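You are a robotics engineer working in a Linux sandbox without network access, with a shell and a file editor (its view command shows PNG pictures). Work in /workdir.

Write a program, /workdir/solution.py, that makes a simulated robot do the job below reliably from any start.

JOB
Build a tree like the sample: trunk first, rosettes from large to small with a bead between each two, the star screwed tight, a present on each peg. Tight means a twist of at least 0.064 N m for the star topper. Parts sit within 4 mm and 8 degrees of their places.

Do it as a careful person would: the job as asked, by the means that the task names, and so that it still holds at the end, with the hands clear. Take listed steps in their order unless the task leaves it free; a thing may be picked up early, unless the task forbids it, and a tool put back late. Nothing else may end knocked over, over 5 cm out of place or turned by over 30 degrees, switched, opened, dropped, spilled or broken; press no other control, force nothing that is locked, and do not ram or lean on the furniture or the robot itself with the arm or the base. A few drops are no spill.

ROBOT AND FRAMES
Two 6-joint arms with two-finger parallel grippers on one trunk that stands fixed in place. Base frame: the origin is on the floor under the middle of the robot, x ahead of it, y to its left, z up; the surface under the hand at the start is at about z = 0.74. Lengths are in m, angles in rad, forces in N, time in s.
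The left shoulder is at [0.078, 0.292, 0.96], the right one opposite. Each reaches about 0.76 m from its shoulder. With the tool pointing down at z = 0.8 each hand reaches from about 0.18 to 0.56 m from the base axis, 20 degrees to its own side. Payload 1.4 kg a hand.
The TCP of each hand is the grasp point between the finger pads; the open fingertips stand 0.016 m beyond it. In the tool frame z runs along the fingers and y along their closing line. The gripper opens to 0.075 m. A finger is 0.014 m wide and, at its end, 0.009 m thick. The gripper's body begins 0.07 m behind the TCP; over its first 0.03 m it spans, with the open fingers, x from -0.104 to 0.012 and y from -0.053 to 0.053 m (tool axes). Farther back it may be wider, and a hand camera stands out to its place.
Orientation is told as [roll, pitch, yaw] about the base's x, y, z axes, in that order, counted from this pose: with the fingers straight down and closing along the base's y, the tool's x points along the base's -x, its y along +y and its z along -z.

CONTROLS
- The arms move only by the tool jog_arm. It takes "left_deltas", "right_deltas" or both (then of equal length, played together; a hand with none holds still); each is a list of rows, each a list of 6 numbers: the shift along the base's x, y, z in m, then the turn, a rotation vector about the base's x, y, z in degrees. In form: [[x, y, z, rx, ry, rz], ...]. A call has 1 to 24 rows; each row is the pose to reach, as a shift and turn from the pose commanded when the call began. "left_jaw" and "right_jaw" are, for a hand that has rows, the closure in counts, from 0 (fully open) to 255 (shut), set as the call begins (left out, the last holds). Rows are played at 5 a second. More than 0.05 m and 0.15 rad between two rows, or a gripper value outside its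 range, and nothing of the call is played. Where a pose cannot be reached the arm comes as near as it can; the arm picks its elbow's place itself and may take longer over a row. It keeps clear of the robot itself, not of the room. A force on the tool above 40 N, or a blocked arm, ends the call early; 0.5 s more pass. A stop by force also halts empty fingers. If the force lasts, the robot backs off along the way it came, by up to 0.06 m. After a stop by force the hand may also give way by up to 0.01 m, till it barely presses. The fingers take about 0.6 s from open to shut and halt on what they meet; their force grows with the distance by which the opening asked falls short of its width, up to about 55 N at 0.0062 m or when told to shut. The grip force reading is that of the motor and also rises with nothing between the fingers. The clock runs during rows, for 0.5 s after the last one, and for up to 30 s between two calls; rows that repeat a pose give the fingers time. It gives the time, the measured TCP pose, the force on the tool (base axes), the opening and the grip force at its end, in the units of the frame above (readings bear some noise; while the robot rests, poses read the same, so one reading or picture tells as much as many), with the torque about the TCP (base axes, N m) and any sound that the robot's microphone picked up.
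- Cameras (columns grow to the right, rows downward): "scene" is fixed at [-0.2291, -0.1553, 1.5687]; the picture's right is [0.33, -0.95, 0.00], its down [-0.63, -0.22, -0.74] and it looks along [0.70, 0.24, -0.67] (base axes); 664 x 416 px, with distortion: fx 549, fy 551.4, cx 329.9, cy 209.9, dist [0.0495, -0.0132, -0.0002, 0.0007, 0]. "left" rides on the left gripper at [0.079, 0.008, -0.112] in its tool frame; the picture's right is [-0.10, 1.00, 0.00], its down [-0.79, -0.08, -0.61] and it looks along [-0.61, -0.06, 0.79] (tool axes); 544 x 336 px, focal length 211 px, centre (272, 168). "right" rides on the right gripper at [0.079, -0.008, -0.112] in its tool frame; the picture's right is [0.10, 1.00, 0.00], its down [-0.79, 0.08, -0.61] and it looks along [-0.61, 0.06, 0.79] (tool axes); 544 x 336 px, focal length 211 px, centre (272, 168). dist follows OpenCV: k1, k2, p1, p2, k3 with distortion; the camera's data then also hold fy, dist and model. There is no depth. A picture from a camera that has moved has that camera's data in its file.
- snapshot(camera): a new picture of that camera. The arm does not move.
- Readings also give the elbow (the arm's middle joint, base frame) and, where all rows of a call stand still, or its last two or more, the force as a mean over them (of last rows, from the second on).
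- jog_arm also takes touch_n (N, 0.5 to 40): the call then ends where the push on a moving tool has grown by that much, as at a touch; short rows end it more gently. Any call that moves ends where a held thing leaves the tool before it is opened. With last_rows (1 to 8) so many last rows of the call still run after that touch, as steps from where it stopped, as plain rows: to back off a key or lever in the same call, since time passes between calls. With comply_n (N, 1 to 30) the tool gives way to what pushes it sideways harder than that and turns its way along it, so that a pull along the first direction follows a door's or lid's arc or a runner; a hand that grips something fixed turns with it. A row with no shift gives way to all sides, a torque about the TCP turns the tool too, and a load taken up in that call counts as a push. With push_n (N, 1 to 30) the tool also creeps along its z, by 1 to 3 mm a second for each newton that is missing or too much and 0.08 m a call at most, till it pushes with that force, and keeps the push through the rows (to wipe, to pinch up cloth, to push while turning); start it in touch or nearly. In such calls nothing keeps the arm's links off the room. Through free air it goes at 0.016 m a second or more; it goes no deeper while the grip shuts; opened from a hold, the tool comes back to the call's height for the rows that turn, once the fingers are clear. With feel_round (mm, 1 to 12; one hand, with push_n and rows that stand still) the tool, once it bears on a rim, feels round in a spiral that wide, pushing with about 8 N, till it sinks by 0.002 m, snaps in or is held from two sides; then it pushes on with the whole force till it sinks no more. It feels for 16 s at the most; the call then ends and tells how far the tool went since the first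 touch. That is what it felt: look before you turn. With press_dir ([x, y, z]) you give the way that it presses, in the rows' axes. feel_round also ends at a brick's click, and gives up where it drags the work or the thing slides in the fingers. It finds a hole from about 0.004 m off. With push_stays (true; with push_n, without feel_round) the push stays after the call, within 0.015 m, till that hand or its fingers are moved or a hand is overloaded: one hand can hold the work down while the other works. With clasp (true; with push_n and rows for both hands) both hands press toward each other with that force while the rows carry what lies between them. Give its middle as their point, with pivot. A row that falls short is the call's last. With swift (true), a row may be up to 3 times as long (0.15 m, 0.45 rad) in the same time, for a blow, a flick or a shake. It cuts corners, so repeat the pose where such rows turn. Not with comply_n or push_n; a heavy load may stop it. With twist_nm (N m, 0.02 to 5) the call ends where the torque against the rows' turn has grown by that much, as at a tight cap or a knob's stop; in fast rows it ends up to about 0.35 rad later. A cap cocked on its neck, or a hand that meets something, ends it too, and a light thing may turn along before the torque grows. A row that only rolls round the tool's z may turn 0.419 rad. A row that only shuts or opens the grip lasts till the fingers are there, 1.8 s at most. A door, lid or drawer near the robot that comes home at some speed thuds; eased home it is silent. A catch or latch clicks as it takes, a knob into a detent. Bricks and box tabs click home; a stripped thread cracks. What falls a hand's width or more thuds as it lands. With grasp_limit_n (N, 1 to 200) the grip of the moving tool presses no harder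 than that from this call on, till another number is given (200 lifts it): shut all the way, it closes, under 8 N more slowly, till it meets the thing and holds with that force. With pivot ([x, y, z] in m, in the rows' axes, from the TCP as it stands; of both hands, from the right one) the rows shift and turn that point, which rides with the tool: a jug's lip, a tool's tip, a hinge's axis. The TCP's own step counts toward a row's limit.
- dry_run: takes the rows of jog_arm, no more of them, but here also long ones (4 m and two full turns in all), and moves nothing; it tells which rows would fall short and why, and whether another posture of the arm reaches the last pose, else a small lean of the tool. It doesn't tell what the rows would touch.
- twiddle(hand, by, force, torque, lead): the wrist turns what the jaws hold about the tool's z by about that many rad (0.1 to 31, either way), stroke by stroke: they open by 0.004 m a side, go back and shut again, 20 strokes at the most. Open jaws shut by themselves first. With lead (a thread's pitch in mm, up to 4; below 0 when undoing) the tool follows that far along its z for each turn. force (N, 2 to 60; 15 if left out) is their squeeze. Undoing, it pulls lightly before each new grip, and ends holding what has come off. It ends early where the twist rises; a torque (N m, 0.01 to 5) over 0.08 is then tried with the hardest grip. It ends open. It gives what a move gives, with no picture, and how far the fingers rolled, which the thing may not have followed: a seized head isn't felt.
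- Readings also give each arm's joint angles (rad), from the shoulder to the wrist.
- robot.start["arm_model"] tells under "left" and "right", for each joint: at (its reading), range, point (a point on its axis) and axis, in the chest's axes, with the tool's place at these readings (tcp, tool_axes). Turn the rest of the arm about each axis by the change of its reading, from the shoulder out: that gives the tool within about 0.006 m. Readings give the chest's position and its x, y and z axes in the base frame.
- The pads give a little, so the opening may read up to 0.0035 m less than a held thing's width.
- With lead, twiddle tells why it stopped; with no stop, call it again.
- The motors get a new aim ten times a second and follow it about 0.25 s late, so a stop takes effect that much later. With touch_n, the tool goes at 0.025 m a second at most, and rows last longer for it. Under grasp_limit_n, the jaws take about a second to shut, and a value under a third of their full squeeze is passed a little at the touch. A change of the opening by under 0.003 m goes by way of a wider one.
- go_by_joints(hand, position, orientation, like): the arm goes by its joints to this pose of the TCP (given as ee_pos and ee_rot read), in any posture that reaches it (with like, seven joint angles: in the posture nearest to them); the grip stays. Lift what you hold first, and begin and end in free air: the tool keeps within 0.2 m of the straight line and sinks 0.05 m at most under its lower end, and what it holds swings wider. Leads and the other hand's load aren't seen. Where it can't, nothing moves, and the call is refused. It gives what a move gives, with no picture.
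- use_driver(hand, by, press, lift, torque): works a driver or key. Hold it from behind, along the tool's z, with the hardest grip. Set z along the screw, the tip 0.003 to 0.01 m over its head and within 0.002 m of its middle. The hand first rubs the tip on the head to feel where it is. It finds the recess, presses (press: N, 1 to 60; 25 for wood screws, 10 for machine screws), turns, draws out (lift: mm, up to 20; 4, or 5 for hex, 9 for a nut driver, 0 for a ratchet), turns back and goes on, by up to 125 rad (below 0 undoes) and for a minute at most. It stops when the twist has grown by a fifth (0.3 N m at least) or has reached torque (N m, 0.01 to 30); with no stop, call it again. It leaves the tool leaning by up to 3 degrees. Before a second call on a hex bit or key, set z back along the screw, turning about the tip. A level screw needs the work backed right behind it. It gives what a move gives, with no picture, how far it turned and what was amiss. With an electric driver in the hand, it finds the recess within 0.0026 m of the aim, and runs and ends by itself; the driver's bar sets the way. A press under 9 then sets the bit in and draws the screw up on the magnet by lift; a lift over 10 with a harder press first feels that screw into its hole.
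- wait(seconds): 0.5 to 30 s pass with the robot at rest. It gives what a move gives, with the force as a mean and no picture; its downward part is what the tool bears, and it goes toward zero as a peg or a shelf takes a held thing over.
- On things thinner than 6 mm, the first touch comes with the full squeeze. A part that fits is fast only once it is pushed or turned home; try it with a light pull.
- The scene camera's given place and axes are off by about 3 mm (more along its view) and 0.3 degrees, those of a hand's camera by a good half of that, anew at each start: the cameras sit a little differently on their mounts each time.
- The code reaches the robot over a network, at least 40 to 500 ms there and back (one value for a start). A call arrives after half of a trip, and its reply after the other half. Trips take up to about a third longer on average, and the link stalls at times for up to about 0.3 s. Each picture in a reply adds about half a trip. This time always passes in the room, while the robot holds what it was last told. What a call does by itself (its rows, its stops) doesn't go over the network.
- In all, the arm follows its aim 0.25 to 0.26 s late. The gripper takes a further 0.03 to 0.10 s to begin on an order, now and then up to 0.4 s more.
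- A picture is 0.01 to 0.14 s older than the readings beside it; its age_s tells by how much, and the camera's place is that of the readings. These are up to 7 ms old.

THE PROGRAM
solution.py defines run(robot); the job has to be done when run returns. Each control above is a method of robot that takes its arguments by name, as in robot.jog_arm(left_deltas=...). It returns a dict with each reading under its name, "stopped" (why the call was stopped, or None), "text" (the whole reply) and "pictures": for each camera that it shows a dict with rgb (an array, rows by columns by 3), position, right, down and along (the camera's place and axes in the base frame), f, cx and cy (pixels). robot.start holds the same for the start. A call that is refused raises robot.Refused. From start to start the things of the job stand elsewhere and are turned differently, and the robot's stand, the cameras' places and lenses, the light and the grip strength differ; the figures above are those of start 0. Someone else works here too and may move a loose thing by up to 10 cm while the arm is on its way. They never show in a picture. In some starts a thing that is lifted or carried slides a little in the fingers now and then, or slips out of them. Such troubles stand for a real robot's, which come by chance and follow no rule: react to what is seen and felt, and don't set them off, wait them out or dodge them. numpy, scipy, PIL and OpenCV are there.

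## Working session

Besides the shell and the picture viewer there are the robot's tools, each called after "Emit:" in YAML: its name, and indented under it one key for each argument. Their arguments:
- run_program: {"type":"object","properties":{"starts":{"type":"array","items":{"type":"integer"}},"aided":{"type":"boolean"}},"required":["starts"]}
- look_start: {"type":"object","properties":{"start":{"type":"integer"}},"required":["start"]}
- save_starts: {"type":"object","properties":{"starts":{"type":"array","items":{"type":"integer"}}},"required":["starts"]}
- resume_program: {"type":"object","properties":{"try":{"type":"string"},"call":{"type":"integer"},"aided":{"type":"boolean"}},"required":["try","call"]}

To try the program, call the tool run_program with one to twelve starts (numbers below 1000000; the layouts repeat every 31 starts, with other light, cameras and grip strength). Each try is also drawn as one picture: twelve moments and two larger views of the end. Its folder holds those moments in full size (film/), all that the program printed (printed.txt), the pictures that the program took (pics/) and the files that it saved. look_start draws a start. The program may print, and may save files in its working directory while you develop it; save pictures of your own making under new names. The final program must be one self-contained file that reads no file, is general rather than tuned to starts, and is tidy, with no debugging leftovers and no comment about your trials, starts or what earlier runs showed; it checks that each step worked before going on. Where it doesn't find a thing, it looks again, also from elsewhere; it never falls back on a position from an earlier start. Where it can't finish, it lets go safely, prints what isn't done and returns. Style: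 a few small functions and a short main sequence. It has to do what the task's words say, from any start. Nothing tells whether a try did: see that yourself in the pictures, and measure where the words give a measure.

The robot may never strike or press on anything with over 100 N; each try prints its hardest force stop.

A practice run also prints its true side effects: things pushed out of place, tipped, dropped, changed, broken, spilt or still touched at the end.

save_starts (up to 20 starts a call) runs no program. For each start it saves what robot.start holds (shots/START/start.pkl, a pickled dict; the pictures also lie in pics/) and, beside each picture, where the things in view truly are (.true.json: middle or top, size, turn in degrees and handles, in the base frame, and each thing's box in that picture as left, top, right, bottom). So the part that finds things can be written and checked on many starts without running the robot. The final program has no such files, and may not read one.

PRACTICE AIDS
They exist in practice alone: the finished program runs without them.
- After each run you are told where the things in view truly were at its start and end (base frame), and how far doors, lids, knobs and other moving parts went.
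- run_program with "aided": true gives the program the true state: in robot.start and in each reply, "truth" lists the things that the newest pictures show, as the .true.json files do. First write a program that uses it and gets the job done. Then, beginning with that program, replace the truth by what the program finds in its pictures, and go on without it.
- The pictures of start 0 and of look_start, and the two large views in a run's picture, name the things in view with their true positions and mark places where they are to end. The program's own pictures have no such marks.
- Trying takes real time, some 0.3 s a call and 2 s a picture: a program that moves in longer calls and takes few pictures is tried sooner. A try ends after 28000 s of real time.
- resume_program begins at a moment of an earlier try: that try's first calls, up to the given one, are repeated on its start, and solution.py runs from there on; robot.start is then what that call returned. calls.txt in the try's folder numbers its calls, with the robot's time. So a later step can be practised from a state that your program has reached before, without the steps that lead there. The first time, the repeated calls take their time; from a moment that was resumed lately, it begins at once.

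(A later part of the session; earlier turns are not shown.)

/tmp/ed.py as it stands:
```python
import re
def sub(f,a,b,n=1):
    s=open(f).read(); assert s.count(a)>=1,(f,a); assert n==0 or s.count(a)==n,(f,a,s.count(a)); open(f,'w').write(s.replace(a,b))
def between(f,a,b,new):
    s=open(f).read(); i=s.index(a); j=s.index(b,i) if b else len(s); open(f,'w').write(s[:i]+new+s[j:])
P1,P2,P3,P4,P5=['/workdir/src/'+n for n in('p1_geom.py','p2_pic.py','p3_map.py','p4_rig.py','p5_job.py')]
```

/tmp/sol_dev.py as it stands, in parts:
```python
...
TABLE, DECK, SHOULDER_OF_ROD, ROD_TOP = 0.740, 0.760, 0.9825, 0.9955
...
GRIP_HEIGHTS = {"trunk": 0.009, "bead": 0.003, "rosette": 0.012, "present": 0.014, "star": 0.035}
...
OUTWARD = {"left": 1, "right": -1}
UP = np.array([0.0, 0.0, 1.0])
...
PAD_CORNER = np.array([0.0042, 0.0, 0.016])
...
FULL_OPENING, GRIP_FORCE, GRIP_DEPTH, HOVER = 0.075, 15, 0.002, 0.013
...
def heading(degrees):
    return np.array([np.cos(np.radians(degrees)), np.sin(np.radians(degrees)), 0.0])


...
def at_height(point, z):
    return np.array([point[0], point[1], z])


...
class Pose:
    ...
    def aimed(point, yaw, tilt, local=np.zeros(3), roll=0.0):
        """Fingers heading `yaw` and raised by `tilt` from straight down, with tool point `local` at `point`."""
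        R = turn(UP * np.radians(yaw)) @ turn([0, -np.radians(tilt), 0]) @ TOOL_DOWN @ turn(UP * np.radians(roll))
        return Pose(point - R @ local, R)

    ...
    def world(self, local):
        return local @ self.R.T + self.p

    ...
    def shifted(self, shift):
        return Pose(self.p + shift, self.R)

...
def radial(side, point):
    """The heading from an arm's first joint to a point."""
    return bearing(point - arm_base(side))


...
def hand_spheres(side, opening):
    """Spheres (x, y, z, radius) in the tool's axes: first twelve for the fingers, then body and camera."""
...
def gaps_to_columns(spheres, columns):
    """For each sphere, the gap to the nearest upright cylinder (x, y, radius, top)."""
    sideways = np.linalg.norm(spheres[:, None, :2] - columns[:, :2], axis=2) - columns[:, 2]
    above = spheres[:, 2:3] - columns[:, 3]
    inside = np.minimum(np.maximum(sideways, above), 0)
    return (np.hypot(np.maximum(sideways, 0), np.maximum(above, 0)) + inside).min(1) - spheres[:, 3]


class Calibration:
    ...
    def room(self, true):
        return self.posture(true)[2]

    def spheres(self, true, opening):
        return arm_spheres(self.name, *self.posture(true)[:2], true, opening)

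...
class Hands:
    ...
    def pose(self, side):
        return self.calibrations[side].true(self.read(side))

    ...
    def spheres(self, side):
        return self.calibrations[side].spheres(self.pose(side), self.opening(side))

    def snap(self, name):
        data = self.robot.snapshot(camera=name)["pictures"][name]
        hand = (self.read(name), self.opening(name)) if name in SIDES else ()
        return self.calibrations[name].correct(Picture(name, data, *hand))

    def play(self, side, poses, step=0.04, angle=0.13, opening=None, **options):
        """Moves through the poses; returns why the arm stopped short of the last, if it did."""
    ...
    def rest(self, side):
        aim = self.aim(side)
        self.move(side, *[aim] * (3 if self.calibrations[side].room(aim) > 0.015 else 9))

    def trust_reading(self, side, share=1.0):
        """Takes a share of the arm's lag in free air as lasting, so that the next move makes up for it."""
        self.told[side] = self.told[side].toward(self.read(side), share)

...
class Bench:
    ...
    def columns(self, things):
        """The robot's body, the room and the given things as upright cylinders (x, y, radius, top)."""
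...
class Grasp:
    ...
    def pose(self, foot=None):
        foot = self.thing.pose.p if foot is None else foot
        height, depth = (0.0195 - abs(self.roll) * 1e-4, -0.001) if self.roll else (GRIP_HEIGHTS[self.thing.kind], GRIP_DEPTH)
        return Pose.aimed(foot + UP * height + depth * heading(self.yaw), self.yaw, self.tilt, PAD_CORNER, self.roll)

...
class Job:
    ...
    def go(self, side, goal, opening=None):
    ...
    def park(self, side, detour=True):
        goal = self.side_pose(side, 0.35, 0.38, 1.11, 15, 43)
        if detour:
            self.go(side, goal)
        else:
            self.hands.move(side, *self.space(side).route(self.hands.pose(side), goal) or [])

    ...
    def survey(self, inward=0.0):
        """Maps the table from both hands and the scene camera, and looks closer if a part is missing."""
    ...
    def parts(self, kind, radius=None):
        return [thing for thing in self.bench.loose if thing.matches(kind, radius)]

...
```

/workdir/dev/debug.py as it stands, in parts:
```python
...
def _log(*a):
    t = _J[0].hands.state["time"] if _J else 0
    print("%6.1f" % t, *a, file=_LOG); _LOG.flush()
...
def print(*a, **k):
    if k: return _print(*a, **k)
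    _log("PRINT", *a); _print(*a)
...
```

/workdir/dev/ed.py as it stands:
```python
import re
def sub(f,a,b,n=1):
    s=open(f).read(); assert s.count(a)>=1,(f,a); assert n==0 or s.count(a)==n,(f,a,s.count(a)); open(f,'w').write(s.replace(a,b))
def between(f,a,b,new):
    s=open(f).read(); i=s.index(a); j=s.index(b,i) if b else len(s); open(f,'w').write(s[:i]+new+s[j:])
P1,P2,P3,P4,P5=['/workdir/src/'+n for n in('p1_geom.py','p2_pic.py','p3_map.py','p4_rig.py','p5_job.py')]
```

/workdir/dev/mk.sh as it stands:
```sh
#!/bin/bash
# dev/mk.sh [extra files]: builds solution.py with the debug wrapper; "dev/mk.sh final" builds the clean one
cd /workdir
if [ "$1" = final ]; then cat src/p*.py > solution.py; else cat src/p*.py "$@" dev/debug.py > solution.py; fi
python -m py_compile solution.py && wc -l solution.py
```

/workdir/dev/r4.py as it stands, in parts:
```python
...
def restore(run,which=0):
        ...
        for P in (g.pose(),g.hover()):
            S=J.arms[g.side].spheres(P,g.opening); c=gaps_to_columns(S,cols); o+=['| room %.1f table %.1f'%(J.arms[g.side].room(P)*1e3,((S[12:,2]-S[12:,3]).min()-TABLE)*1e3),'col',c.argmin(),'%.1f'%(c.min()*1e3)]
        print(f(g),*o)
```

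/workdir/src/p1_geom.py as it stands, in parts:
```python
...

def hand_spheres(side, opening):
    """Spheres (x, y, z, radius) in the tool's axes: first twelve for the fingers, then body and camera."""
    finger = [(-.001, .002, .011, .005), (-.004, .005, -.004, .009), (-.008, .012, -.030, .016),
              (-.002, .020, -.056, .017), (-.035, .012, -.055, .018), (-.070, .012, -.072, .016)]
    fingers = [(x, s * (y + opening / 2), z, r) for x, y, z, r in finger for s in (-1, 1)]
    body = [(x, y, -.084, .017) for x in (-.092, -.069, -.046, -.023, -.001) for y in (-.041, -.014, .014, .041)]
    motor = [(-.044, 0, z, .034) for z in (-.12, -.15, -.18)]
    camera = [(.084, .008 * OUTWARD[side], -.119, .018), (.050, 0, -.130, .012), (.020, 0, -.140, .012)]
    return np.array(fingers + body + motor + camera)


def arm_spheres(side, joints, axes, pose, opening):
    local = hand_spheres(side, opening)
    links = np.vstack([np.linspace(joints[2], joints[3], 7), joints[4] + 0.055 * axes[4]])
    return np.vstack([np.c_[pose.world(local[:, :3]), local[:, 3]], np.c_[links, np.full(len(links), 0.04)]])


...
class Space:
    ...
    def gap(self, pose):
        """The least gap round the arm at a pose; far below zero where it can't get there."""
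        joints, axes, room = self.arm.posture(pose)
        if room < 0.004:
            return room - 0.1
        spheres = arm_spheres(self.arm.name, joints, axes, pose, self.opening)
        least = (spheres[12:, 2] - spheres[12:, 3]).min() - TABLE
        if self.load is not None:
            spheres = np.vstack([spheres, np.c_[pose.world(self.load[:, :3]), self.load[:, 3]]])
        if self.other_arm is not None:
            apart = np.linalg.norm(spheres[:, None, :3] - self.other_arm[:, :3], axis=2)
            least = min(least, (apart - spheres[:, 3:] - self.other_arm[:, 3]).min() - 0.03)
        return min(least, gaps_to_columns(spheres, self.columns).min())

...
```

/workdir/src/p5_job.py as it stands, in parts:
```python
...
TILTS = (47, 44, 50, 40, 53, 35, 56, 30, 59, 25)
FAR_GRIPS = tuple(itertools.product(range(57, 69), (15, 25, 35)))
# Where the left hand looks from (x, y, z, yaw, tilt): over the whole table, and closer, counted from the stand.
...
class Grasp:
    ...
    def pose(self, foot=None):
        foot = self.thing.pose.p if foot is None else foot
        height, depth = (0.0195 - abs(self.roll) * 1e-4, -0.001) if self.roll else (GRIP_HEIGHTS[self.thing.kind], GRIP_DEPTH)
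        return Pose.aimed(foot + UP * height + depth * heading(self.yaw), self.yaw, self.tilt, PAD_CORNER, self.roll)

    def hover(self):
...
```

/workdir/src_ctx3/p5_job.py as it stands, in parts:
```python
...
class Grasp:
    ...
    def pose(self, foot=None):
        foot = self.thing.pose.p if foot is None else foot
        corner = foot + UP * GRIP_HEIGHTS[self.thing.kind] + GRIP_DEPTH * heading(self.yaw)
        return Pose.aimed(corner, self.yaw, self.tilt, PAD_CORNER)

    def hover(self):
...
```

```bash
cd /workdir; ls runs/025_start5/film; awk '$1>52 && $1<90' runs/025_start5/log.txt | cut -c1-170; echo; awk '$1>575 && $1<601' runs/025_start5/log.txt | cut -c1-170
```

```text
00_0s.png
01_24s.png
02_72s.png
03_99s.png
04_140s.png
05_184s.png
06_230s.png
07_283s.png
08_352s.png
09_438s.png
10_496s.png
11_601s.png
  58.5       play 20 l at [683.3, 77.3, 809.2] yt -35 47 lag [1.2, 1.2, 4.0] w 49.9 F [-5.7, 2.3, 0.9] Tz 0.01 
  59.9       play 21 l at [683.3, 77.1, 809.6] yt -35 47 lag [1.2, 1.0, 4.4] w 49.9 F [-1.4, 0.0, -1.1] Tz -0.01 
  59.9    locate #7 left gold sup 0.72 [4.3, -0.3, 6.2]
  61.5       play 23 l at [701.2, 63.6, 783.3] yt -35 52 lag [-0.3, 1.6, -0.7] w 49.9 F [-4.5, 1.9, 1.2] Tz 0.0 
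  62.9       play 24 l at [701.3, 63.8, 783.6] yt -36 52 lag [-0.2, 1.8, -0.4] w 49.9 F [-1.2, 1.3, -0.6] Tz 0.0 
  62.9    locate #8 left gold sup 0.38 [2.2, 0.5, 3.6]
  62.9    locate #7 left gold sup 0.72 [4.3, -0.3, 6.2]
  62.9    locate #8 left gold sup 0.38 [2.2, 0.5, 3.6]
  62.9    locate #7 left gold sup 0.49 [0.3, 0.8, -0.5]
  62.9    locate #8 left gold sup 0.55 [0.1, -0.6, 1.3]
  62.9    locate #7 left gold sup 0.72 [4.3, -0.3, 6.2]
  62.9    locate #7 left gold sup 0.74 [-0.2, 0.1, -0.5]
  66.6       play 26 l at [707.0, 54.2, 811.8] yt -38 49 lag [0.6, -2.3, 2.3] w 46.2 F [2.3, 0.0, -0.1] Tz 0.0 
  68.0       play 27 l at [707.0, 54.9, 811.1] yt -38 49 lag [0.6, -1.6, 1.6] w 46.2 F [-0.8, 0.5, 0.4] Tz -0.02 
  68.0    locate #9 left gold sup 0.70 [0.1, 0.3, -0.1]
  70.0       play 29 l at [707.4, 54.1, 776.4] yt -38 55 lag [-2.9, -1.8, -11.6] w 46.2 F [1.2, -0.8, 0.3] Tz 0.04 
  71.4       play 30 l at [707.6, 54.3, 776.6] yt -38 55 lag [-2.7, -1.5, -11.4] w 46.2 F [0.6, -0.8, -1.2] Tz 0.02 
  71.4    locate #10 left gold sup 0.58 [2.3, 2.2, 1.3]
  71.4    locate #9 left gold sup 0.70 [0.1, 0.3, -0.1]
  71.4    locate #10 left gold sup 0.58 [2.3, 2.2, 1.3]
  71.4    locate #9 left gold sup 0.88 [-0.8, -1.2, 0.2]
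  71.4    locate #10 left gold sup 0.75 [0.8, 0.9, 0.3]
  71.4 TRUTH before #11 [([0.722, 0.055, 0.755], 0), ([0.729, -0.005, 0.755], 0)]
  71.4 TAKE present r14 left yaw-9 tilt 57 roll 15 gap 11 room 33 [722.7, 51.1, 742.5] call 32
  74.0       play 33 l at [722.0, 50.8, 771.0] yt -38 56 lag [0.1, -0.8, 4.4] w 46.2 F [-1.2, 0.1, 0.5] Tz 0.01 
  75.6       play 34 l at [723.7, 50.0, 765.7] yt -38 57 lag [1.6, -1.5, 5.1] w 46.2 F [4.1, -2.7, -2.2] Tz 0.01 
  76.6       play 35 l at [721.5, 52.3, 759.0] yt -38 56 lag [-0.5, 0.8, -1.6] w 46.2 F [0.2, -0.4, -1.1] Tz 0.01 
  77.6       play 36 l at [721.4, 52.0, 759.3] yt -38 56 lag [-0.6, 0.5, -1.3] w 46.2 F [0.0, -0.5, 0.3] Tz 0.0 
  78.6       play 37 l at [721.6, 52.8, 759.2] yt -38 56 lag [-0.4, 1.3, -1.4] w 46.2 F [-4.5, 0.9, 0.7] Tz 0.04 
  79.6       play 38 l at [721.9, 51.8, 759.8] yt -38 56 lag [-0.1, 0.3, -0.8] w 46.2 F [-1.6, 0.4, 0.3] Tz 0.01 
  84.0       play 39 l at [722.2, 51.7, 759.7] yt -38 57 lag [0.1, 0.2, -0.9] w 0.1 F [0.7, -0.5, 0.1] Tz 0.02 
  85.4       play 40 l at [722.4, 51.8, 760.1] yt -38 57 lag [0.3, 0.3, -0.5] w 46.4 F [1.2, 0.2, -1.0] Tz -0.01 
  86.4       play 41 l at [707.8, 58.1, 784.8] yt -38 56 lag [-1.0, -1.0, -3.2] w 46.4 F [3.9, -0.9, -1.0] Tz 0.03 
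  87.8       play 42 l at [707.7, 58.1, 784.3] yt -38 56 lag [-1.1, -1.0, -3.7] w 46.4 F [1.3, -0.3, -0.2] Tz -0.06 
  87.8 TRUTH lifted #12 [([0.735, 0.043, 0.755], 0), ([0.729, -0.005, 0.755], 0)]
  87.8 PRINT Trouble: the fingers closed to 0 mm on the present.

 575.5       play 265 l at [730.1, 3.6, 814.2] yt -61 58 lag [2.0, 1.6, 7.2] w 45.9 F [1.8, 0.6, 1.1] Tz -0.05 
 575.5    locate #79 left gold sup 0.35 [6.0, -0.0, 5.3]
 577.9       play 267 l at [723.7, 11.5, 785.5] yt -61 58 lag [2.2, 2.0, -1.5] w 45.9 F [3.4, -1.9, 0.0] Tz -0.04 
 579.2       play 268 l at [723.7, 11.6, 785.6] yt -61 58 lag [2.2, 2.1, -1.4] w 45.9 F [2.2, -0.5, 0.5] Tz 0.02 
 579.2    locate #80 left gold sup 0.32 [4.6, 0.8, 4.7]
 579.2    locate #79 left gold sup 0.35 [6.0, -0.0, 5.3]
 579.2    locate #80 left gold sup 0.32 [4.6, 0.8, 4.7]
 579.2    locate #79 left gold sup 0.88 [1.1, 0.1, 0.9]
 579.2    locate #80 left gold sup 0.86 [0.5, -0.1, 1.0]
 583.5       play 270 l at [738.0, -0.4, 805.8] yt -58 60 lag [0.0, 5.2, -1.2] w 45.9 F [5.5, -0.5, -1.4] Tz -0.13 
 586.1       play 271 l at [738.0, -0.4, 805.0] yt -58 60 lag [0.0, 5.1, -1.9] w 45.9 F [-1.6, 0.9, -0.2] Tz -0.16 
 586.1    locate #81 left gold sup 0.86 [0.8, -0.9, 2.6]
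 588.5       play 273 l at [735.5, 2.8, 791.0] yt -57 61 lag [4.0, 1.4, 4.0] w 45.9 F [4.0, -0.8, 0.5] Tz -0.06 
 589.9       play 274 l at [734.8, 3.1, 789.9] yt -57 61 lag [3.3, 1.7, 2.9] w 45.9 F [2.0, 0.6, 0.3] Tz -0.09 
 589.9    locate #82 left gold sup 0.78 [-0.1, -1.0, 2.5]
 589.9    locate #81 left gold sup 0.86 [0.8, -0.9, 2.6]
 589.9    locate #82 left gold sup 0.78 [-0.1, -1.0, 2.5]
 589.9    locate #81 left gold sup 0.71 [0.2, 0.3, -0.3]
 589.9    locate #82 left gold sup 0.68 [-0.2, -0.1, -0.0]
 589.9 TRUTH before #83 [([0.58, -0.175, 0.755], 0), ([0.741, -0.001, 0.755], 0)]
 589.9 TAKE present r14 left yaw-21 tilt 63 roll 25 gap -1 room 1 [744.4, -13.6, 741.2] call 276
 596.1       play 277 l at [750.6, -5.6, 773.8] yt -56 62 lag [6.3, 7.5, 9.6] w 45.9 F [-5.3, 4.8, 2.7] Tz -0.16 
 596.1 CALL 278 jog_arm stopped: stopped in row 5 (left hand): the force on the tool passed its limit at 40 N (the readings are from after the stop); the commanded pose i
 598.3       play 278 l at [742.4, -0.8, 745.2] yt -56 60 lag [0.0, 0.0, 0.0] w 45.9 F [5.0, -0.9, -0.3] Tz -0.07 stopped in row 5 (left hand): the force on the tool pass
 600.9       play 279 l at [747.3, -2.3, 759.0] yt -55 61 lag [4.4, -1.2, 13.7] w 46.1 F [3.7, -1.3, 1.0] Tz -0.02 
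 600.9 TRUTH lifted #84 [([0.58, -0.175, 0.755], 0), ([0.741, -0.001, 0.755], 0)]
 600.9 PRINT Trouble: the left arm stopped: stopped in row 5 (left hand): the force on the tool passed its limit at 40 N (the readings are from after the stop); the comma
```

View /workdir/runs/025_start5/film.png

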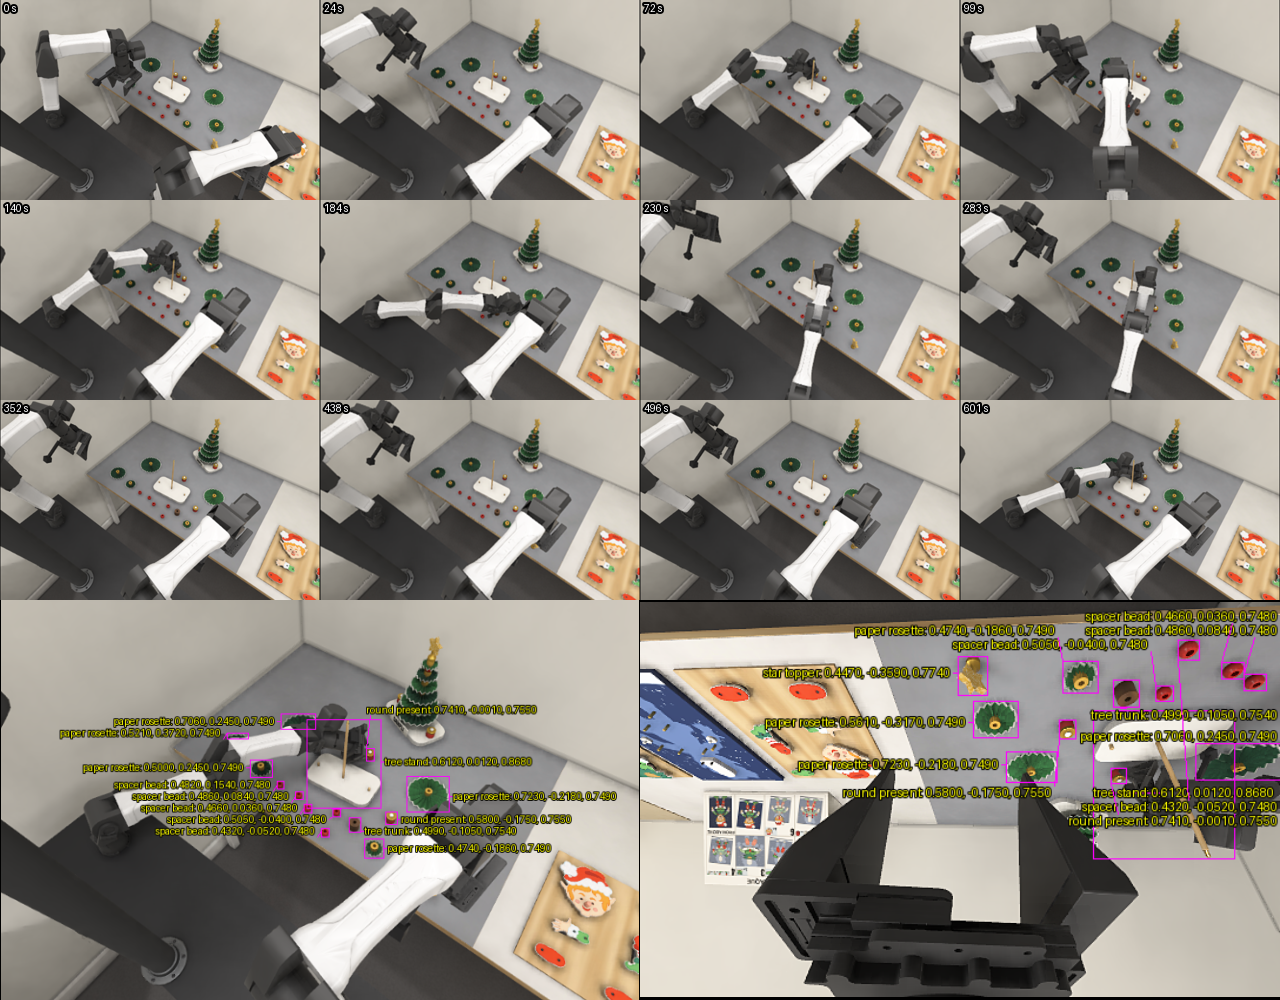

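```bash
cd /workdir; cat > dev/x2.py <<'E'

def run(robot):
    job=Job(robot); H=job.hands; B=job.bench; job.survey()
    side='right'; job.park('left'); x,y=.62,-.44
    first=True
    for tilt,roll,op in ((45,0,.046),(80,-70,.046),(80,-90,.046),(80,-90,.075),(80,-102,.046),(80,-114,.046),(80,-114,.075),(65,-114,.046),(80,114,.046),(80,90,.046)):
            p=np.array([x,y,TABLE]); P=Pose.aimed(p,radial(side,p),tilt,PAD_CORNER,roll)
            def low(P):
                S=hand_spheres(side,op); z=P.world(S[:,:3])[:,2]-S[:,3]-TABLE
                return z[12:-3].min(),z[-3:].min(),z[:12].min(),P.world(PAD_CORNER)[2]-TABLE
            P=P.shifted(-UP*min(low(P)))
            if first: job.go(side,P.shifted(UP*.04),op); first=False
            here=H.pose(side)
            mid=Pose.aimed(at_height(p,.9),radial(side,p),tilt,PAD_CORNER,0)
            if abs(roll)>100 and roll>0: H.play(side,[Pose(at_height(here.p,.9),here.R),mid])
            H.play(side,[Pose(at_height(P.p,.88),P.R),P.shifted(UP*.018)],step=.02,opening=op); H.rest(side); H.trust_reading(side,1)
            out=[]
            for k in range(18):
                if H.play(side,[P.shifted(UP*(.009-.003*k))],step=.003): break
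                L=low(H.pose(side)); out.append(L)
                if len(out)>4 and np.min(np.array(out[-4])-np.array(L))<.002: break
            Q=H.pose(side)
            if out: _log('ENV',tilt,roll,op,'body',*['%.1f'%(o[0]*1e3) for o in out[-7:]],'| cam %.1f fingers %.1f tip %.1f'%tuple(np.array(out[-1][1:])*1e3),'n',(-Q.R[2]*100).round(0),'h %.1f'%((Q.p[2]-TABLE)*1e3),'F',H.state[side+'_wrist_force'],'T',H.state[side+'_wrist_torque'])
            H.play(side,[Pose(at_height(P.p,.88),P.R)],step=.02)
    H.snap('scene')
E
dev/mk.sh dev/x2.py
```

```text
1681 solution.py
```

Emit:
run_program:
  starts: [0]
  aided: true

```text
start 0: the program ran to its end; ended at 191 s after 142 calls; force stops 0; side effects: none; picture: runs/026_start0/film.png
truly, at the start (base frame, m): tree stand middle [0.489, 0.07, 0.868], turned -88.0 degrees; tree trunk middle [0.362, -0.124, 0.754], turned -62.0 degrees; paper rosette middle [0.59, 0.304, 0.749], turned -72.0 degrees; spacer bead middle [0.469, 0.258, 0.748], turned -96.0 degrees; paper rosette middle [0.642, -0.086, 0.749], turned -96.0 degrees; spacer bead middle [0.356, 0.189, 0.748], turned 107.0 degrees; paper rosette middle [0.47, 0.486, 0.749], turned -123.0 degrees; spacer bead middle [0.342, 0.093, 0.748], turned -99.0 degrees; paper rosette middle [0.536, -0.283, 0.749], turned 65.0 degrees; spacer bead middle [0.446, -0.079, 0.748], turned -61.0 degrees; paper rosette middle [0.382, 0.267, 0.749], turned -103.0 degrees; spacer bead middle [0.331, 0.013, 0.748], turned -93.0 degrees; paper rosette middle [0.487, -0.167, 0.749], turned -94.0 degrees; round present middle [0.61, 0.146, 0.755], turned -51.0 degrees; round present middle [0.637, 0.041, 0.755], turned 43.0 degrees; star topper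 middle [0.634, -0.286, 0.774], turned 124.0 degrees
truly, at the end (base frame, m): tree stand middle [0.489, 0.07, 0.868], turned -88.0 degrees; tree trunk middle [0.362, -0.124, 0.754], turned -62.0 degrees; paper rosette middle [0.59, 0.304, 0.749], turned -72.0 degrees; spacer bead middle [0.469, 0.258, 0.748], turned -96.0 degrees; paper rosette middle [0.642, -0.086, 0.749], turned -96.0 degrees; spacer bead middle [0.356, 0.189, 0.748], turned 107.0 degrees; paper rosette middle [0.47, 0.486, 0.749], turned -123.0 degrees; spacer bead middle [0.342, 0.093, 0.748], turned -99.0 degrees; paper rosette middle [0.536, -0.283, 0.749], turned 65.0 degrees; spacer bead middle [0.446, -0.079, 0.748], turned -61.0 degrees; paper rosette middle [0.382, 0.267, 0.749], turned -103.0 degrees; spacer bead middle [0.331, 0.013, 0.748], turned -93.0 degrees; paper rosette middle [0.487, -0.167, 0.749], turned -94.0 degrees; round present middle [0.61, 0.146, 0.755], turned -51.0 degrees; round present middle [0.637, 0.041, 0.755], turned 43.0 degrees; star topper middle [0.634, -0.286, 0.774], turned 124.0 degrees
```

```bash
cd /workdir; grep -E "ENV|spot|CALL|Trace|Error" runs/026_start0/log.txt | cut -c1-220
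```

```text
  57.0 ENV 45 0 0.046 body 63.8 60.3 57.1 55.2 54.7 53.9 54.0 | cam 16.3 fingers 0.0 tip -2.1 n [72. -0. 69.] h 12.0 F [1.1, -0.7, 0.5] T [0.0, 0.05, -0.02]
  73.5 ENV 80 -70 0.046 body 7.1 4.2 1.1 -1.7 -4.2 -5.5 -5.8 | cam 14.7 fingers -11.3 tip 33.1 n [34. 93. 14.] h 36.8 F [-0.2, -0.6, 0.9] T [0.02, 0.05, 0.05]
  89.2 ENV 80 -90 0.046 body 5.0 1.7 -0.8 -4.1 -6.9 -7.5 -7.9 | cam 44.2 fingers -14.0 tip 35.1 n [ 0. 99. 15.] h 37.4 F [-0.3, 0.1, 1.4] T [0.06, 0.05, -0.06]
 104.8 ENV 80 -90 0.075 body 17.6 14.1 11.4 9.2 6.8 6.9 6.0 | cam 58.1 fingers -14.3 tip 49.3 n [ 0. 99. 14.] h 51.6 F [-0.8, 0.8, 3.3] T [0.06, 0.13, 0.0]
 118.3 ENV 80 -102 0.046 body 4.4 2.2 -2.4 -5.5 -7.1 -7.6 -8.0 | cam 67.3 fingers 1.6 tip 54.0 n [-20.  97.  14.] h 55.4 F [-1.0, 0.1, 2.3] T [0.14, 0.09, 0.09]
 132.9 ENV 80 -114 0.046 body 4.7 2.9 -1.2 -5.1 -6.6 -6.7 -7.3 | cam 87.9 fingers 6.2 tip 70.2 n [-40.  90.  15.] h 71.0 F [-0.8, 1.5, 1.9] T [0.06, 0.04, 0.02]
 143.4 ENV 80 -114 0.075 body 7.7 6.0 6.0 5.3 4.6 | cam 98.6 fingers 5.1 tip 84.4 n [-40.  91.  13.] h 84.7 F [-2.7, 1.2, 2.9] T [0.2, 0.21, 0.1]
 154.4 ENV 65 -114 0.046 body 9.5 4.3 2.2 1.5 1.5 | cam 104.9 fingers 10.9 tip 48.4 n [-37.  84.  40.] h 53.3 F [0.1, -0.3, 0.7] T [0.08, 0.16, 0.05]
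 173.4 ENV 80 114 0.046 body 5.0 2.0 -0.6 -4.4 -5.7 -6.3 -7.2 | cam 88.1 fingers 6.2 tip 70.1 n [-40. -90.  15.] h 70.8 F [-0.9, 0.9, 2.3] T [-0.03, 0.03, -0.03]
 189.0 ENV 80 90 0.046 body 3.3 0.8 -1.3 -4.7 -6.4 -6.9 -7.7 | cam 29.0 fingers -13.8 tip 35.1 n [  0. -99.  15.] h 37.4 F [-0.4, 0.9, 2.1] T [0.04, 0.1, -0.03]
```

```bash
cd /workdir
cat > /tmp/e6.py <<'E'
import sys; sys.path.insert(0,'/tmp')
from ed import *
between(P1,'def hand_spheres','def arm_spheres','''def hand_spheres(side, opening):
    """Spheres (x, y, z, radius) in the tool's axes; the first six are the ends of the fingers."""
    finger = [(-.001, .002, .011, .005), (-.004, .005, -.004, .009), (-.008, .007, -.030, .015), (-.004, .007, -.056, .016),
              (-.034, .007, -.048, .017), (-.062, .007, -.060, .016), (-.089, .008, -.062, .016)]
    fingers = [(x, s * (y + opening / 2), z, r) for x, y, z, r in finger for s in (-1, 1)]
    body = [(x, y, -.084, .017) for x in (-.090, -.068, -.046, -.023, -.001) for y in (-.035, -.012, .012, .035)]
    motor = [(-.044, 0, z, .034) for z in (-.12, -.15, -.18)]
    camera = [(.084, .008 * OUTWARD[side], -.119, .018), (.050, 0, -.130, .012), (.020, 0, -.140, .012)]
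    return np.array(fingers + body + motor + camera)


''')
sub(P1,"(spheres[12:, 2] - spheres[12:, 3])","(spheres[6:, 2] - spheres[6:, 3])")
sub(P5,'''        height, depth = (0.0195 - abs(self.roll) * 1e-4, -0.001) if self.roll else (GRIP_HEIGHTS[self.thing.kind], GRIP_DEPTH)
        return Pose.aimed(foot + UP * height + depth * heading(self.yaw), self.yaw, self.tilt, PAD_CORNER, self.roll)
''','''        corner = foot + UP * GRIP_HEIGHTS[self.thing.kind] + GRIP_DEPTH * heading(self.yaw)
        return Pose.aimed(corner, self.yaw, self.tilt, PAD_CORNER, self.roll)
''')
sub(P5,"(15, 25, 35)))","(16, 24, 32, 40)))")
E
python /tmp/e6.py; sed -i 's/S\[12:,2\]-S\[12:,3\]/S[6:,2]-S[6:,3]/' dev/r4.py dev/r5.py
cat > dev/r5.py <<'E'
from r4 import *
for run,pos in (('024_start5',(.724,.0)),('024_start36',(.7305,.002)),('024_start36',(.728,-.005))):
    J=restore(run); B=J.bench
    t=min(J.parts('present'),key=lambda t:abs(t.pose.p[1]+.005)); t.pose.p[:2]=pos; cols=B.columns([x for x in B.loose if x.kind!='present'])
    side='right'; A=J.arms[side]; print(run)
    for roll in (16,24,32,40,48):
      R=[]
      for off in range(-20,41,3):
        for tilt in range(56,70):
            yaw=radial(side,t.pose.p)+off; P=Pose.aimed(t.pose.p+UP*.014+.002*heading(yaw),yaw,tilt,PAD_CORNER,-roll); room=A.room(P)
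            if room<.004: continue
            o=[]
            for Q in (P,P.shifted(UP*.03-.015*heading(yaw))):
                S=A.spheres(Q,.046); c=gaps_to_columns(S,cols); o+=[(c.min(),int(c.argmin()))]
                if Q is P: tb=(S[6:,2]-S[6:,3]).min()-TABLE
            R.append((min(tb,o[0][0],o[1][0]),'%+d/%d r%.0f tb%.1f c%d:%.1f h%d:%.1f'%(off,tilt,room*1e3,tb*1e3,o[0][1],o[0][0]*1e3,o[1][1],o[1][0]*1e3)))
      print('  ',roll,*[r[1]+' |' for r in sorted(R)[::-1][:3]])
E
OMP_NUM_THREADS=1 python dev/r5.py
```

```text
024_start5
   16 +10/63 r4 tb-9.1 c37:-5.2 h21:3.9 | +7/63 r5 tb-9.1 c37:-11.0 h25:2.5 | +7/64 r7 tb-11.8 c37:-11.1 h21:1.5 |
   24 +7/62 r4 tb-2.1 c37:-3.5 h21:-3.4 | +16/63 r4 tb-4.8 c5:-0.4 h17:-4.0 | +13/63 r6 tb-4.8 c5:-0.5 h17:-3.5 |
   32 +25/65 r6 tb-4.4 c5:-5.5 h17:-2.1 | +28/66 r4 tb-7.0 c5:-6.5 h13:2.6 | +25/66 r7 tb-7.0 c5:-6.3 h17:-1.0 |
   40 +28/64 r4 tb4.9 c17:-9.2 h13:-5.5 | +28/65 r6 tb2.3 c5:-9.6 h13:-5.5 | +31/66 r5 tb-0.2 c5:-10.3 h13:-1.0 |
   48 +28/63 r6 tb15.0 c5:-11.4 h13:-11.2 | +16/60 r7 tb19.4 c21:-11.7 h16:-11.5 | +34/66 r5 tb7.6 c5:-11.7 h13:2.4 |
024_start36
   16 +7/65 r6 tb-14.5 c37:-13.4 h37:1.1 | +13/65 r4 tb-14.5 c37:-1.3 h17:5.2 | +10/65 r5 tb-14.5 c37:-7.4 h21:3.2 |
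   24 +7/64 r5 tb-7.4 c37:-5.6 h21:-4.0 | +13/64 r4 tb-7.4 c5:-0.7 h17:-2.7 | +10/64 r5 tb-7.4 c5:-0.7 h21:-4.1 |
   32 +25/66 r4 tb-7.0 c17:-4.8 h17:-2.8 | +7/63 r4 tb0.8 c5:-4.1 h21:-8.2 | +22/66 r7 tb-7.0 c17:-5.7 h17:-8.4 |
   40 +28/67 r7 tb-2.8 c5:-8.9 h13:-5.2 | +28/66 r5 tb-0.2 c17:-9.0 h13:-5.2 | +31/68 r5 tb-5.3 c5:-9.3 h13:-0.7 |
   48 +31/66 r5 tb7.6 c5:-9.7 h13:-5.2 | +31/67 r7 tb5.1 c5:-9.8 h13:-4.5 | +28/67 r10 tb5.1 c5:-10.0 h13:-10.2 |
024_start36
   16 +7/63 r6 tb-9.1 c37:-7.0 h21:3.6 | +13/63 r5 tb-9.1 c5:3.9 h17:6.8 | +10/63 r6 tb-9.1 c37:-1.2 h21:5.4 |
   24 +10/62 r5 tb-2.1 c5:0.3 h21:-2.4 | +13/62 r5 tb-2.1 c5:0.4 h17:-2.4 | +7/62 r5 tb-2.1 c5:0.2 h21:-3.5 |
   32 +22/64 r8 tb-1.8 c5:-5.3 h17:-4.9 | +25/64 r5 tb-1.8 c5:-5.5 h17:0.6 | +22/63 r6 tb0.8 c5:-4.5 h17:-5.7 |
   40 +28/63 r4 tb7.4 c5:-8.8 h13:-3.3 | +28/64 r6 tb4.9 c5:-9.6 h13:-3.2 | +31/65 r5 tb2.3 c5:-10.3 h13:1.6 |
   48 +28/61 r4 tb18.2 c5:-10.8 h13:-8.9 | +28/62 r6 tb17.0 c5:-11.7 h13:-8.4 | +37/68 r5 tb2.6 c5:-12.1 h3:11.7 |
```

```bash
cd /workdir; awk '$1>366 && $1<412' runs/025_start5/log.txt | grep -v locate | cut -c1-130; echo; awk '$1>170 && $1<206' runs/025_start98/log.txt | grep -v locate | cut -c1-130; echo;  awk '$1>114 && $1<153' runs/025_start129/log.txt | grep -v locate | cut -c1-130
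```

```text
 369.2       play 168 r at [664.6, -44.6, 807.6] yt 43 59 lag [-1.9, 0.4, -0.3] w 46.0 F [-4.3, -2.6, 1.6] Tz -0.05 
 370.6       play 169 r at [664.9, -44.6, 808.4] yt 43 59 lag [-1.7, 0.4, 0.4] w 46.0 F [-2.0, 0.0, -0.2] Tz -0.01 
 373.2       play 171 r at [705.4, -16.2, 785.9] yt 44 59 lag [-1.4, -0.6, -2.0] w 46.0 F [-2.7, -1.2, 0.1] Tz 0.01 
 374.6       play 172 r at [705.5, -16.2, 786.2] yt 44 59 lag [-1.3, -0.6, -1.7] w 46.0 F [-1.9, -1.5, 1.2] Tz 0.02 
 374.6 TRUTH before #52 [([0.58, -0.175, 0.755], 0), ([0.729, -0.005, 0.755], 0)]
 374.6 TAKE present r14 right yaw+12 tilt 60 roll -15 gap 2 room 0 [722.8, -0.5, 740.6] call 174
 380.8       play 175 r at [725.1, -2.8, 763.7] yt 44 60 lag [3.1, -1.8, -1.1] w 46.0 F [-0.2, -0.3, 0.3] Tz 0.0 
 382.0       play 176 r at [719.3, -2.1, 754.3] yt 44 58 lag [-2.5, -0.9, -4.2] w 46.0 F [4.2, 1.4, -0.5] Tz 0.03 
 384.6       play 177 r at [723.5, -0.4, 765.6] yt 44 59 lag [1.4, 0.7, 6.9] w 46.0 F [0.6, 0.6, -0.8] Tz 0.03 
 385.8       play 178 r at [721.3, -0.9, 756.6] yt 44 59 lag [-0.6, 0.3, -2.0] w 46.0 F [-0.8, -0.9, 0.2] Tz -0.02 
 388.4       play 179 r at [721.3, -0.6, 756.8] yt 44 59 lag [-0.6, 0.5, -1.8] w 46.0 F [-0.6, 0.3, -0.3] Tz 0.04 
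 389.4       play 180 r at [720.5, -0.9, 755.1] yt 44 59 lag [-1.3, 0.2, -3.4] w 46.0 F [1.1, 1.1, -1.5] Tz 0.01 
 392.0       play 181 r at [720.3, -0.9, 754.7] yt 44 59 lag [-1.5, 0.2, -3.8] w 46.0 F [0.6, -0.7, 0.2] Tz -0.02 
 393.2       play 182 r at [720.7, -1.5, 755.3] yt 44 59 lag [-1.1, -0.4, -3.2] w 46.0 F [1.4, 0.8, -1.3] Tz 0.02 
 395.8       play 183 r at [720.4, -1.5, 754.5] yt 44 59 lag [-1.4, -0.3, -4.0] w 46.0 F [0.3, -0.4, -0.2] Tz 0.0 
 397.0       play 184 r at [719.5, -1.6, 754.7] yt 44 58 lag [-2.3, -0.4, -3.8] w 46.0 F [-0.7, 0.3, 0.5] Tz 0.01 
 399.6       play 185 r at [719.6, -1.6, 755.1] yt 44 58 lag [-2.2, -0.4, -3.4] w 46.0 F [0.1, 0.0, -0.6] Tz 0.01 
 401.2       play 186 r at [719.7, -1.8, 755.0] yt 44 58 lag [-2.1, -0.6, -3.5] w 46.0 F [-0.3, -0.5, 0.6] Tz -0.01 
 405.6       play 187 r at [722.6, -0.3, 766.2] yt 44 59 lag [0.6, 0.8, 7.5] w 0.2 F [0.3, -0.1, -0.1] Tz 0.01 
 407.0       play 188 r at [721.3, -1.1, 760.6] yt 44 59 lag [-0.6, 0.0, 2.0] w 46.0 F [-0.1, 0.4, 0.1] Tz 0.01 
 410.6       play 189 r at [709.6, -9.3, 785.2] yt 44 58 lag [-0.2, 0.8, -2.6] w 46.0 F [4.2, 1.4, -0.4] Tz -0.01 

 170.5       play 83 r at [672.9, -52.2, 807.1] yt 46 59 lag [0.2, -2.9, -0.9] w 45.9 F [-4.6, -1.7, 1.2] Tz 0.05 
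 171.7       play 84 r at [673.3, -52.4, 807.9] yt 46 59 lag [0.5, -3.1, -0.1] w 45.9 F [-2.0, -0.3, 0.6] Tz 0.01 
 174.1       play 86 r at [710.1, -18.0, 787.8] yt 47 59 lag [-1.5, -0.2, -0.2] w 45.9 F [-2.7, -1.7, -0.6] Tz 0.02 
 175.3       play 87 r at [710.5, -17.6, 788.5] yt 47 59 lag [-1.1, 0.2, 0.5] w 45.9 F [-1.6, -1.6, 0.2] Tz 0.03 
 175.3 TRUTH before #28 [([0.583, -0.17, 0.755], 0), ([0.729, -0.005, 0.755], 0)]
 175.3 TAKE present r14 right yaw+15 tilt 60 roll -15 gap 3 room 0 [726.2, -1.6, 740.4] call 89
 182.4       play 91 r at [724.8, -1.7, 763.4] yt 47 59 lag [-0.6, 0.6, -0.9] w 45.9 F [-2.5, -1.6, 0.9] Tz 0.01 
 183.6       play 92 r at [727.0, -1.0, 760.7] yt 46 60 lag [1.4, 1.2, 2.3] w 45.9 F [2.4, 1.2, -0.9] Tz 0.0 
 186.1       play 93 r at [725.2, -1.9, 755.6] yt 46 59 lag [-0.3, 0.4, -2.7] w 45.9 F [0.2, -0.1, -0.5] Tz 0.01 
 186.9       play 94 r at [725.1, -2.2, 755.1] yt 46 59 lag [-0.5, 0.1, -3.2] w 45.9 F [1.3, 0.7, 0.3] Tz 0.04 
 189.3       play 95 r at [724.9, -2.2, 755.1] yt 46 59 lag [-0.6, 0.1, -3.2] w 45.9 F [0.2, 0.5, 0.0] Tz 0.06 
 190.1       play 96 r at [727.6, -0.8, 763.8] yt 46 60 lag [1.9, 1.4, 5.3] w 45.9 F [-1.0, -1.4, 1.0] Tz 0.01 
 192.5       play 97 r at [727.7, -0.8, 764.0] yt 46 60 lag [2.0, 1.4, 5.5] w 45.9 F [-1.0, -0.1, -0.2] Tz 0.01 
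 193.9       play 98 r at [724.8, -2.6, 756.0] yt 46 59 lag [-0.8, -0.4, -2.4] w 45.9 F [1.7, -0.4, 0.4] Tz 0.02 
 196.3       play 99 r at [724.7, -2.6, 755.9] yt 46 59 lag [-0.9, -0.4, -2.5] w 45.9 F [-0.1, 0.6, -0.3] Tz 0.0 
 197.1       play 100 r at [724.6, -2.5, 756.1] yt 46 59 lag [-1.0, -0.2, -2.2] w 45.9 F [-0.1, 0.1, 0.5] Tz 0.0 
 199.6       play 101 r at [724.6, -2.5, 756.4] yt 46 59 lag [-1.0, -0.2, -1.9] w 45.9 F [-0.7, -0.2, -0.5] Tz 0.0 
 200.7       play 102 r at [725.2, -1.6, 758.7] yt 46 59 lag [-0.4, 0.6, 0.3] w 45.9 F [2.5, 0.6, -1.5] Tz 0.0 
 200.7 CALL 103 jog_arm stopped: stopped in row 1 (right hand): the held thing left the tool; the commanded pose is now the measur
 203.0       play 103 r at [725.2, -2.5, 757.4] yt 46 59 lag [0.0, 0.0, 0.0] w 13.5 F [-5.3, -1.4, 1.4] Tz 0.04 stopped in row 1 (
 205.4       play 104 r at [728.5, -1.0, 766.3] yt 46 60 lag [3.1, 1.4, 8.8] w 45.7 F [-0.4, -0.9, -0.2] Tz 0.02 

 115.9       play 53 r at [708.7, -16.0, 786.1] yt 47 59 lag [-0.9, -1.1, -1.9] w 46.0 F [1.1, 0.1, 0.9] Tz -0.06 
 117.1       play 54 r at [708.7, -16.0, 786.3] yt 47 59 lag [-0.9, -1.1, -1.7] w 46.0 F [0.0, -0.2, -0.1] Tz 0.02 
 117.1 TRUTH before #17 [([0.584, -0.181, 0.755], 0), ([0.729, -0.005, 0.755], 0)]
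 117.1 TAKE present r14 right yaw+15 tilt 60 roll -15 gap 2 room -2 [727.0, 1.1, 738.9] call 56
 124.8       play 58 r at [725.9, 1.5, 765.4] yt 47 60 lag [-0.4, 1.0, 2.4] w 46.0 F [-0.6, 0.3, 1.4] Tz 0.04 
 126.6       play 59 r at [724.8, 1.1, 759.1] yt 47 59 lag [-1.5, 0.6, 2.2] w 46.0 F [-1.3, -0.4, 0.1] Tz 0.02 
 129.0       play 60 r at [724.9, 1.1, 759.4] yt 47 59 lag [-1.4, 0.6, 2.5] w 46.0 F [-1.0, -0.4, 0.8] Tz 0.0 
 130.0       play 61 r at [725.0, 0.8, 758.9] yt 47 59 lag [-1.3, 0.3, 2.0] w 46.0 F [-0.8, 0.4, 0.7] Tz 0.03 
 132.5       play 62 r at [725.1, 0.9, 759.1] yt 47 59 lag [-1.2, 0.4, 2.2] w 46.0 F [-0.6, -0.9, 0.5] Tz -0.01 
 133.3       play 63 r at [725.2, 0.7, 759.1] yt 47 59 lag [-1.1, 0.2, 2.2] w 46.0 F [0.1, -0.4, 0.1] Tz 0.02 
 135.7       play 64 r at [725.2, 0.7, 759.3] yt 47 59 lag [-1.1, 0.2, 2.4] w 46.0 F [-0.9, -0.9, -0.5] Tz 0.0 
 136.5       play 65 r at [726.4, 1.1, 760.1] yt 47 60 lag [0.0, 0.6, 3.1] w 46.0 F [-0.7, -0.3, -0.6] Tz 0.0 
 138.9       play 66 r at [726.5, 1.1, 760.1] yt 47 60 lag [0.1, 0.6, 3.1] w 46.0 F [-1.1, -0.9, 0.3] Tz 0.01 
 139.8       play 67 r at [726.1, 0.5, 758.4] yt 47 60 lag [-0.3, -0.0, 1.4] w 46.0 F [-0.2, -0.3, 0.1] Tz 0.01 
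 142.2       play 68 r at [726.1, 0.5, 758.5] yt 47 60 lag [-0.3, -0.0, 1.5] w 46.0 F [-0.1, -0.7, 0.3] Tz 0.01 
 143.0       play 69 r at [726.1, 0.5, 758.5] yt 47 60 lag [-0.3, -0.0, 1.5] w 46.0 F [-0.6, 0.1, 0.8] Tz 0.0 
 145.8       play 70 r at [724.8, -0.5, 754.3] yt 46 59 lag [-1.5, -0.9, -2.6] w 28.0 F [-1.3, -0.5, 0.9] Tz 0.0 
 152.4       play 72 r at [711.4, -9.4, 777.2] yt 46 58 lag [-3.0, -0.3, -10.6] w 28.0 F [2.3, 1.6, -0.9] Tz -0.01 
 152.4 took; width 28.0 foot-corner [1.6, 2.3, -15.6]
```

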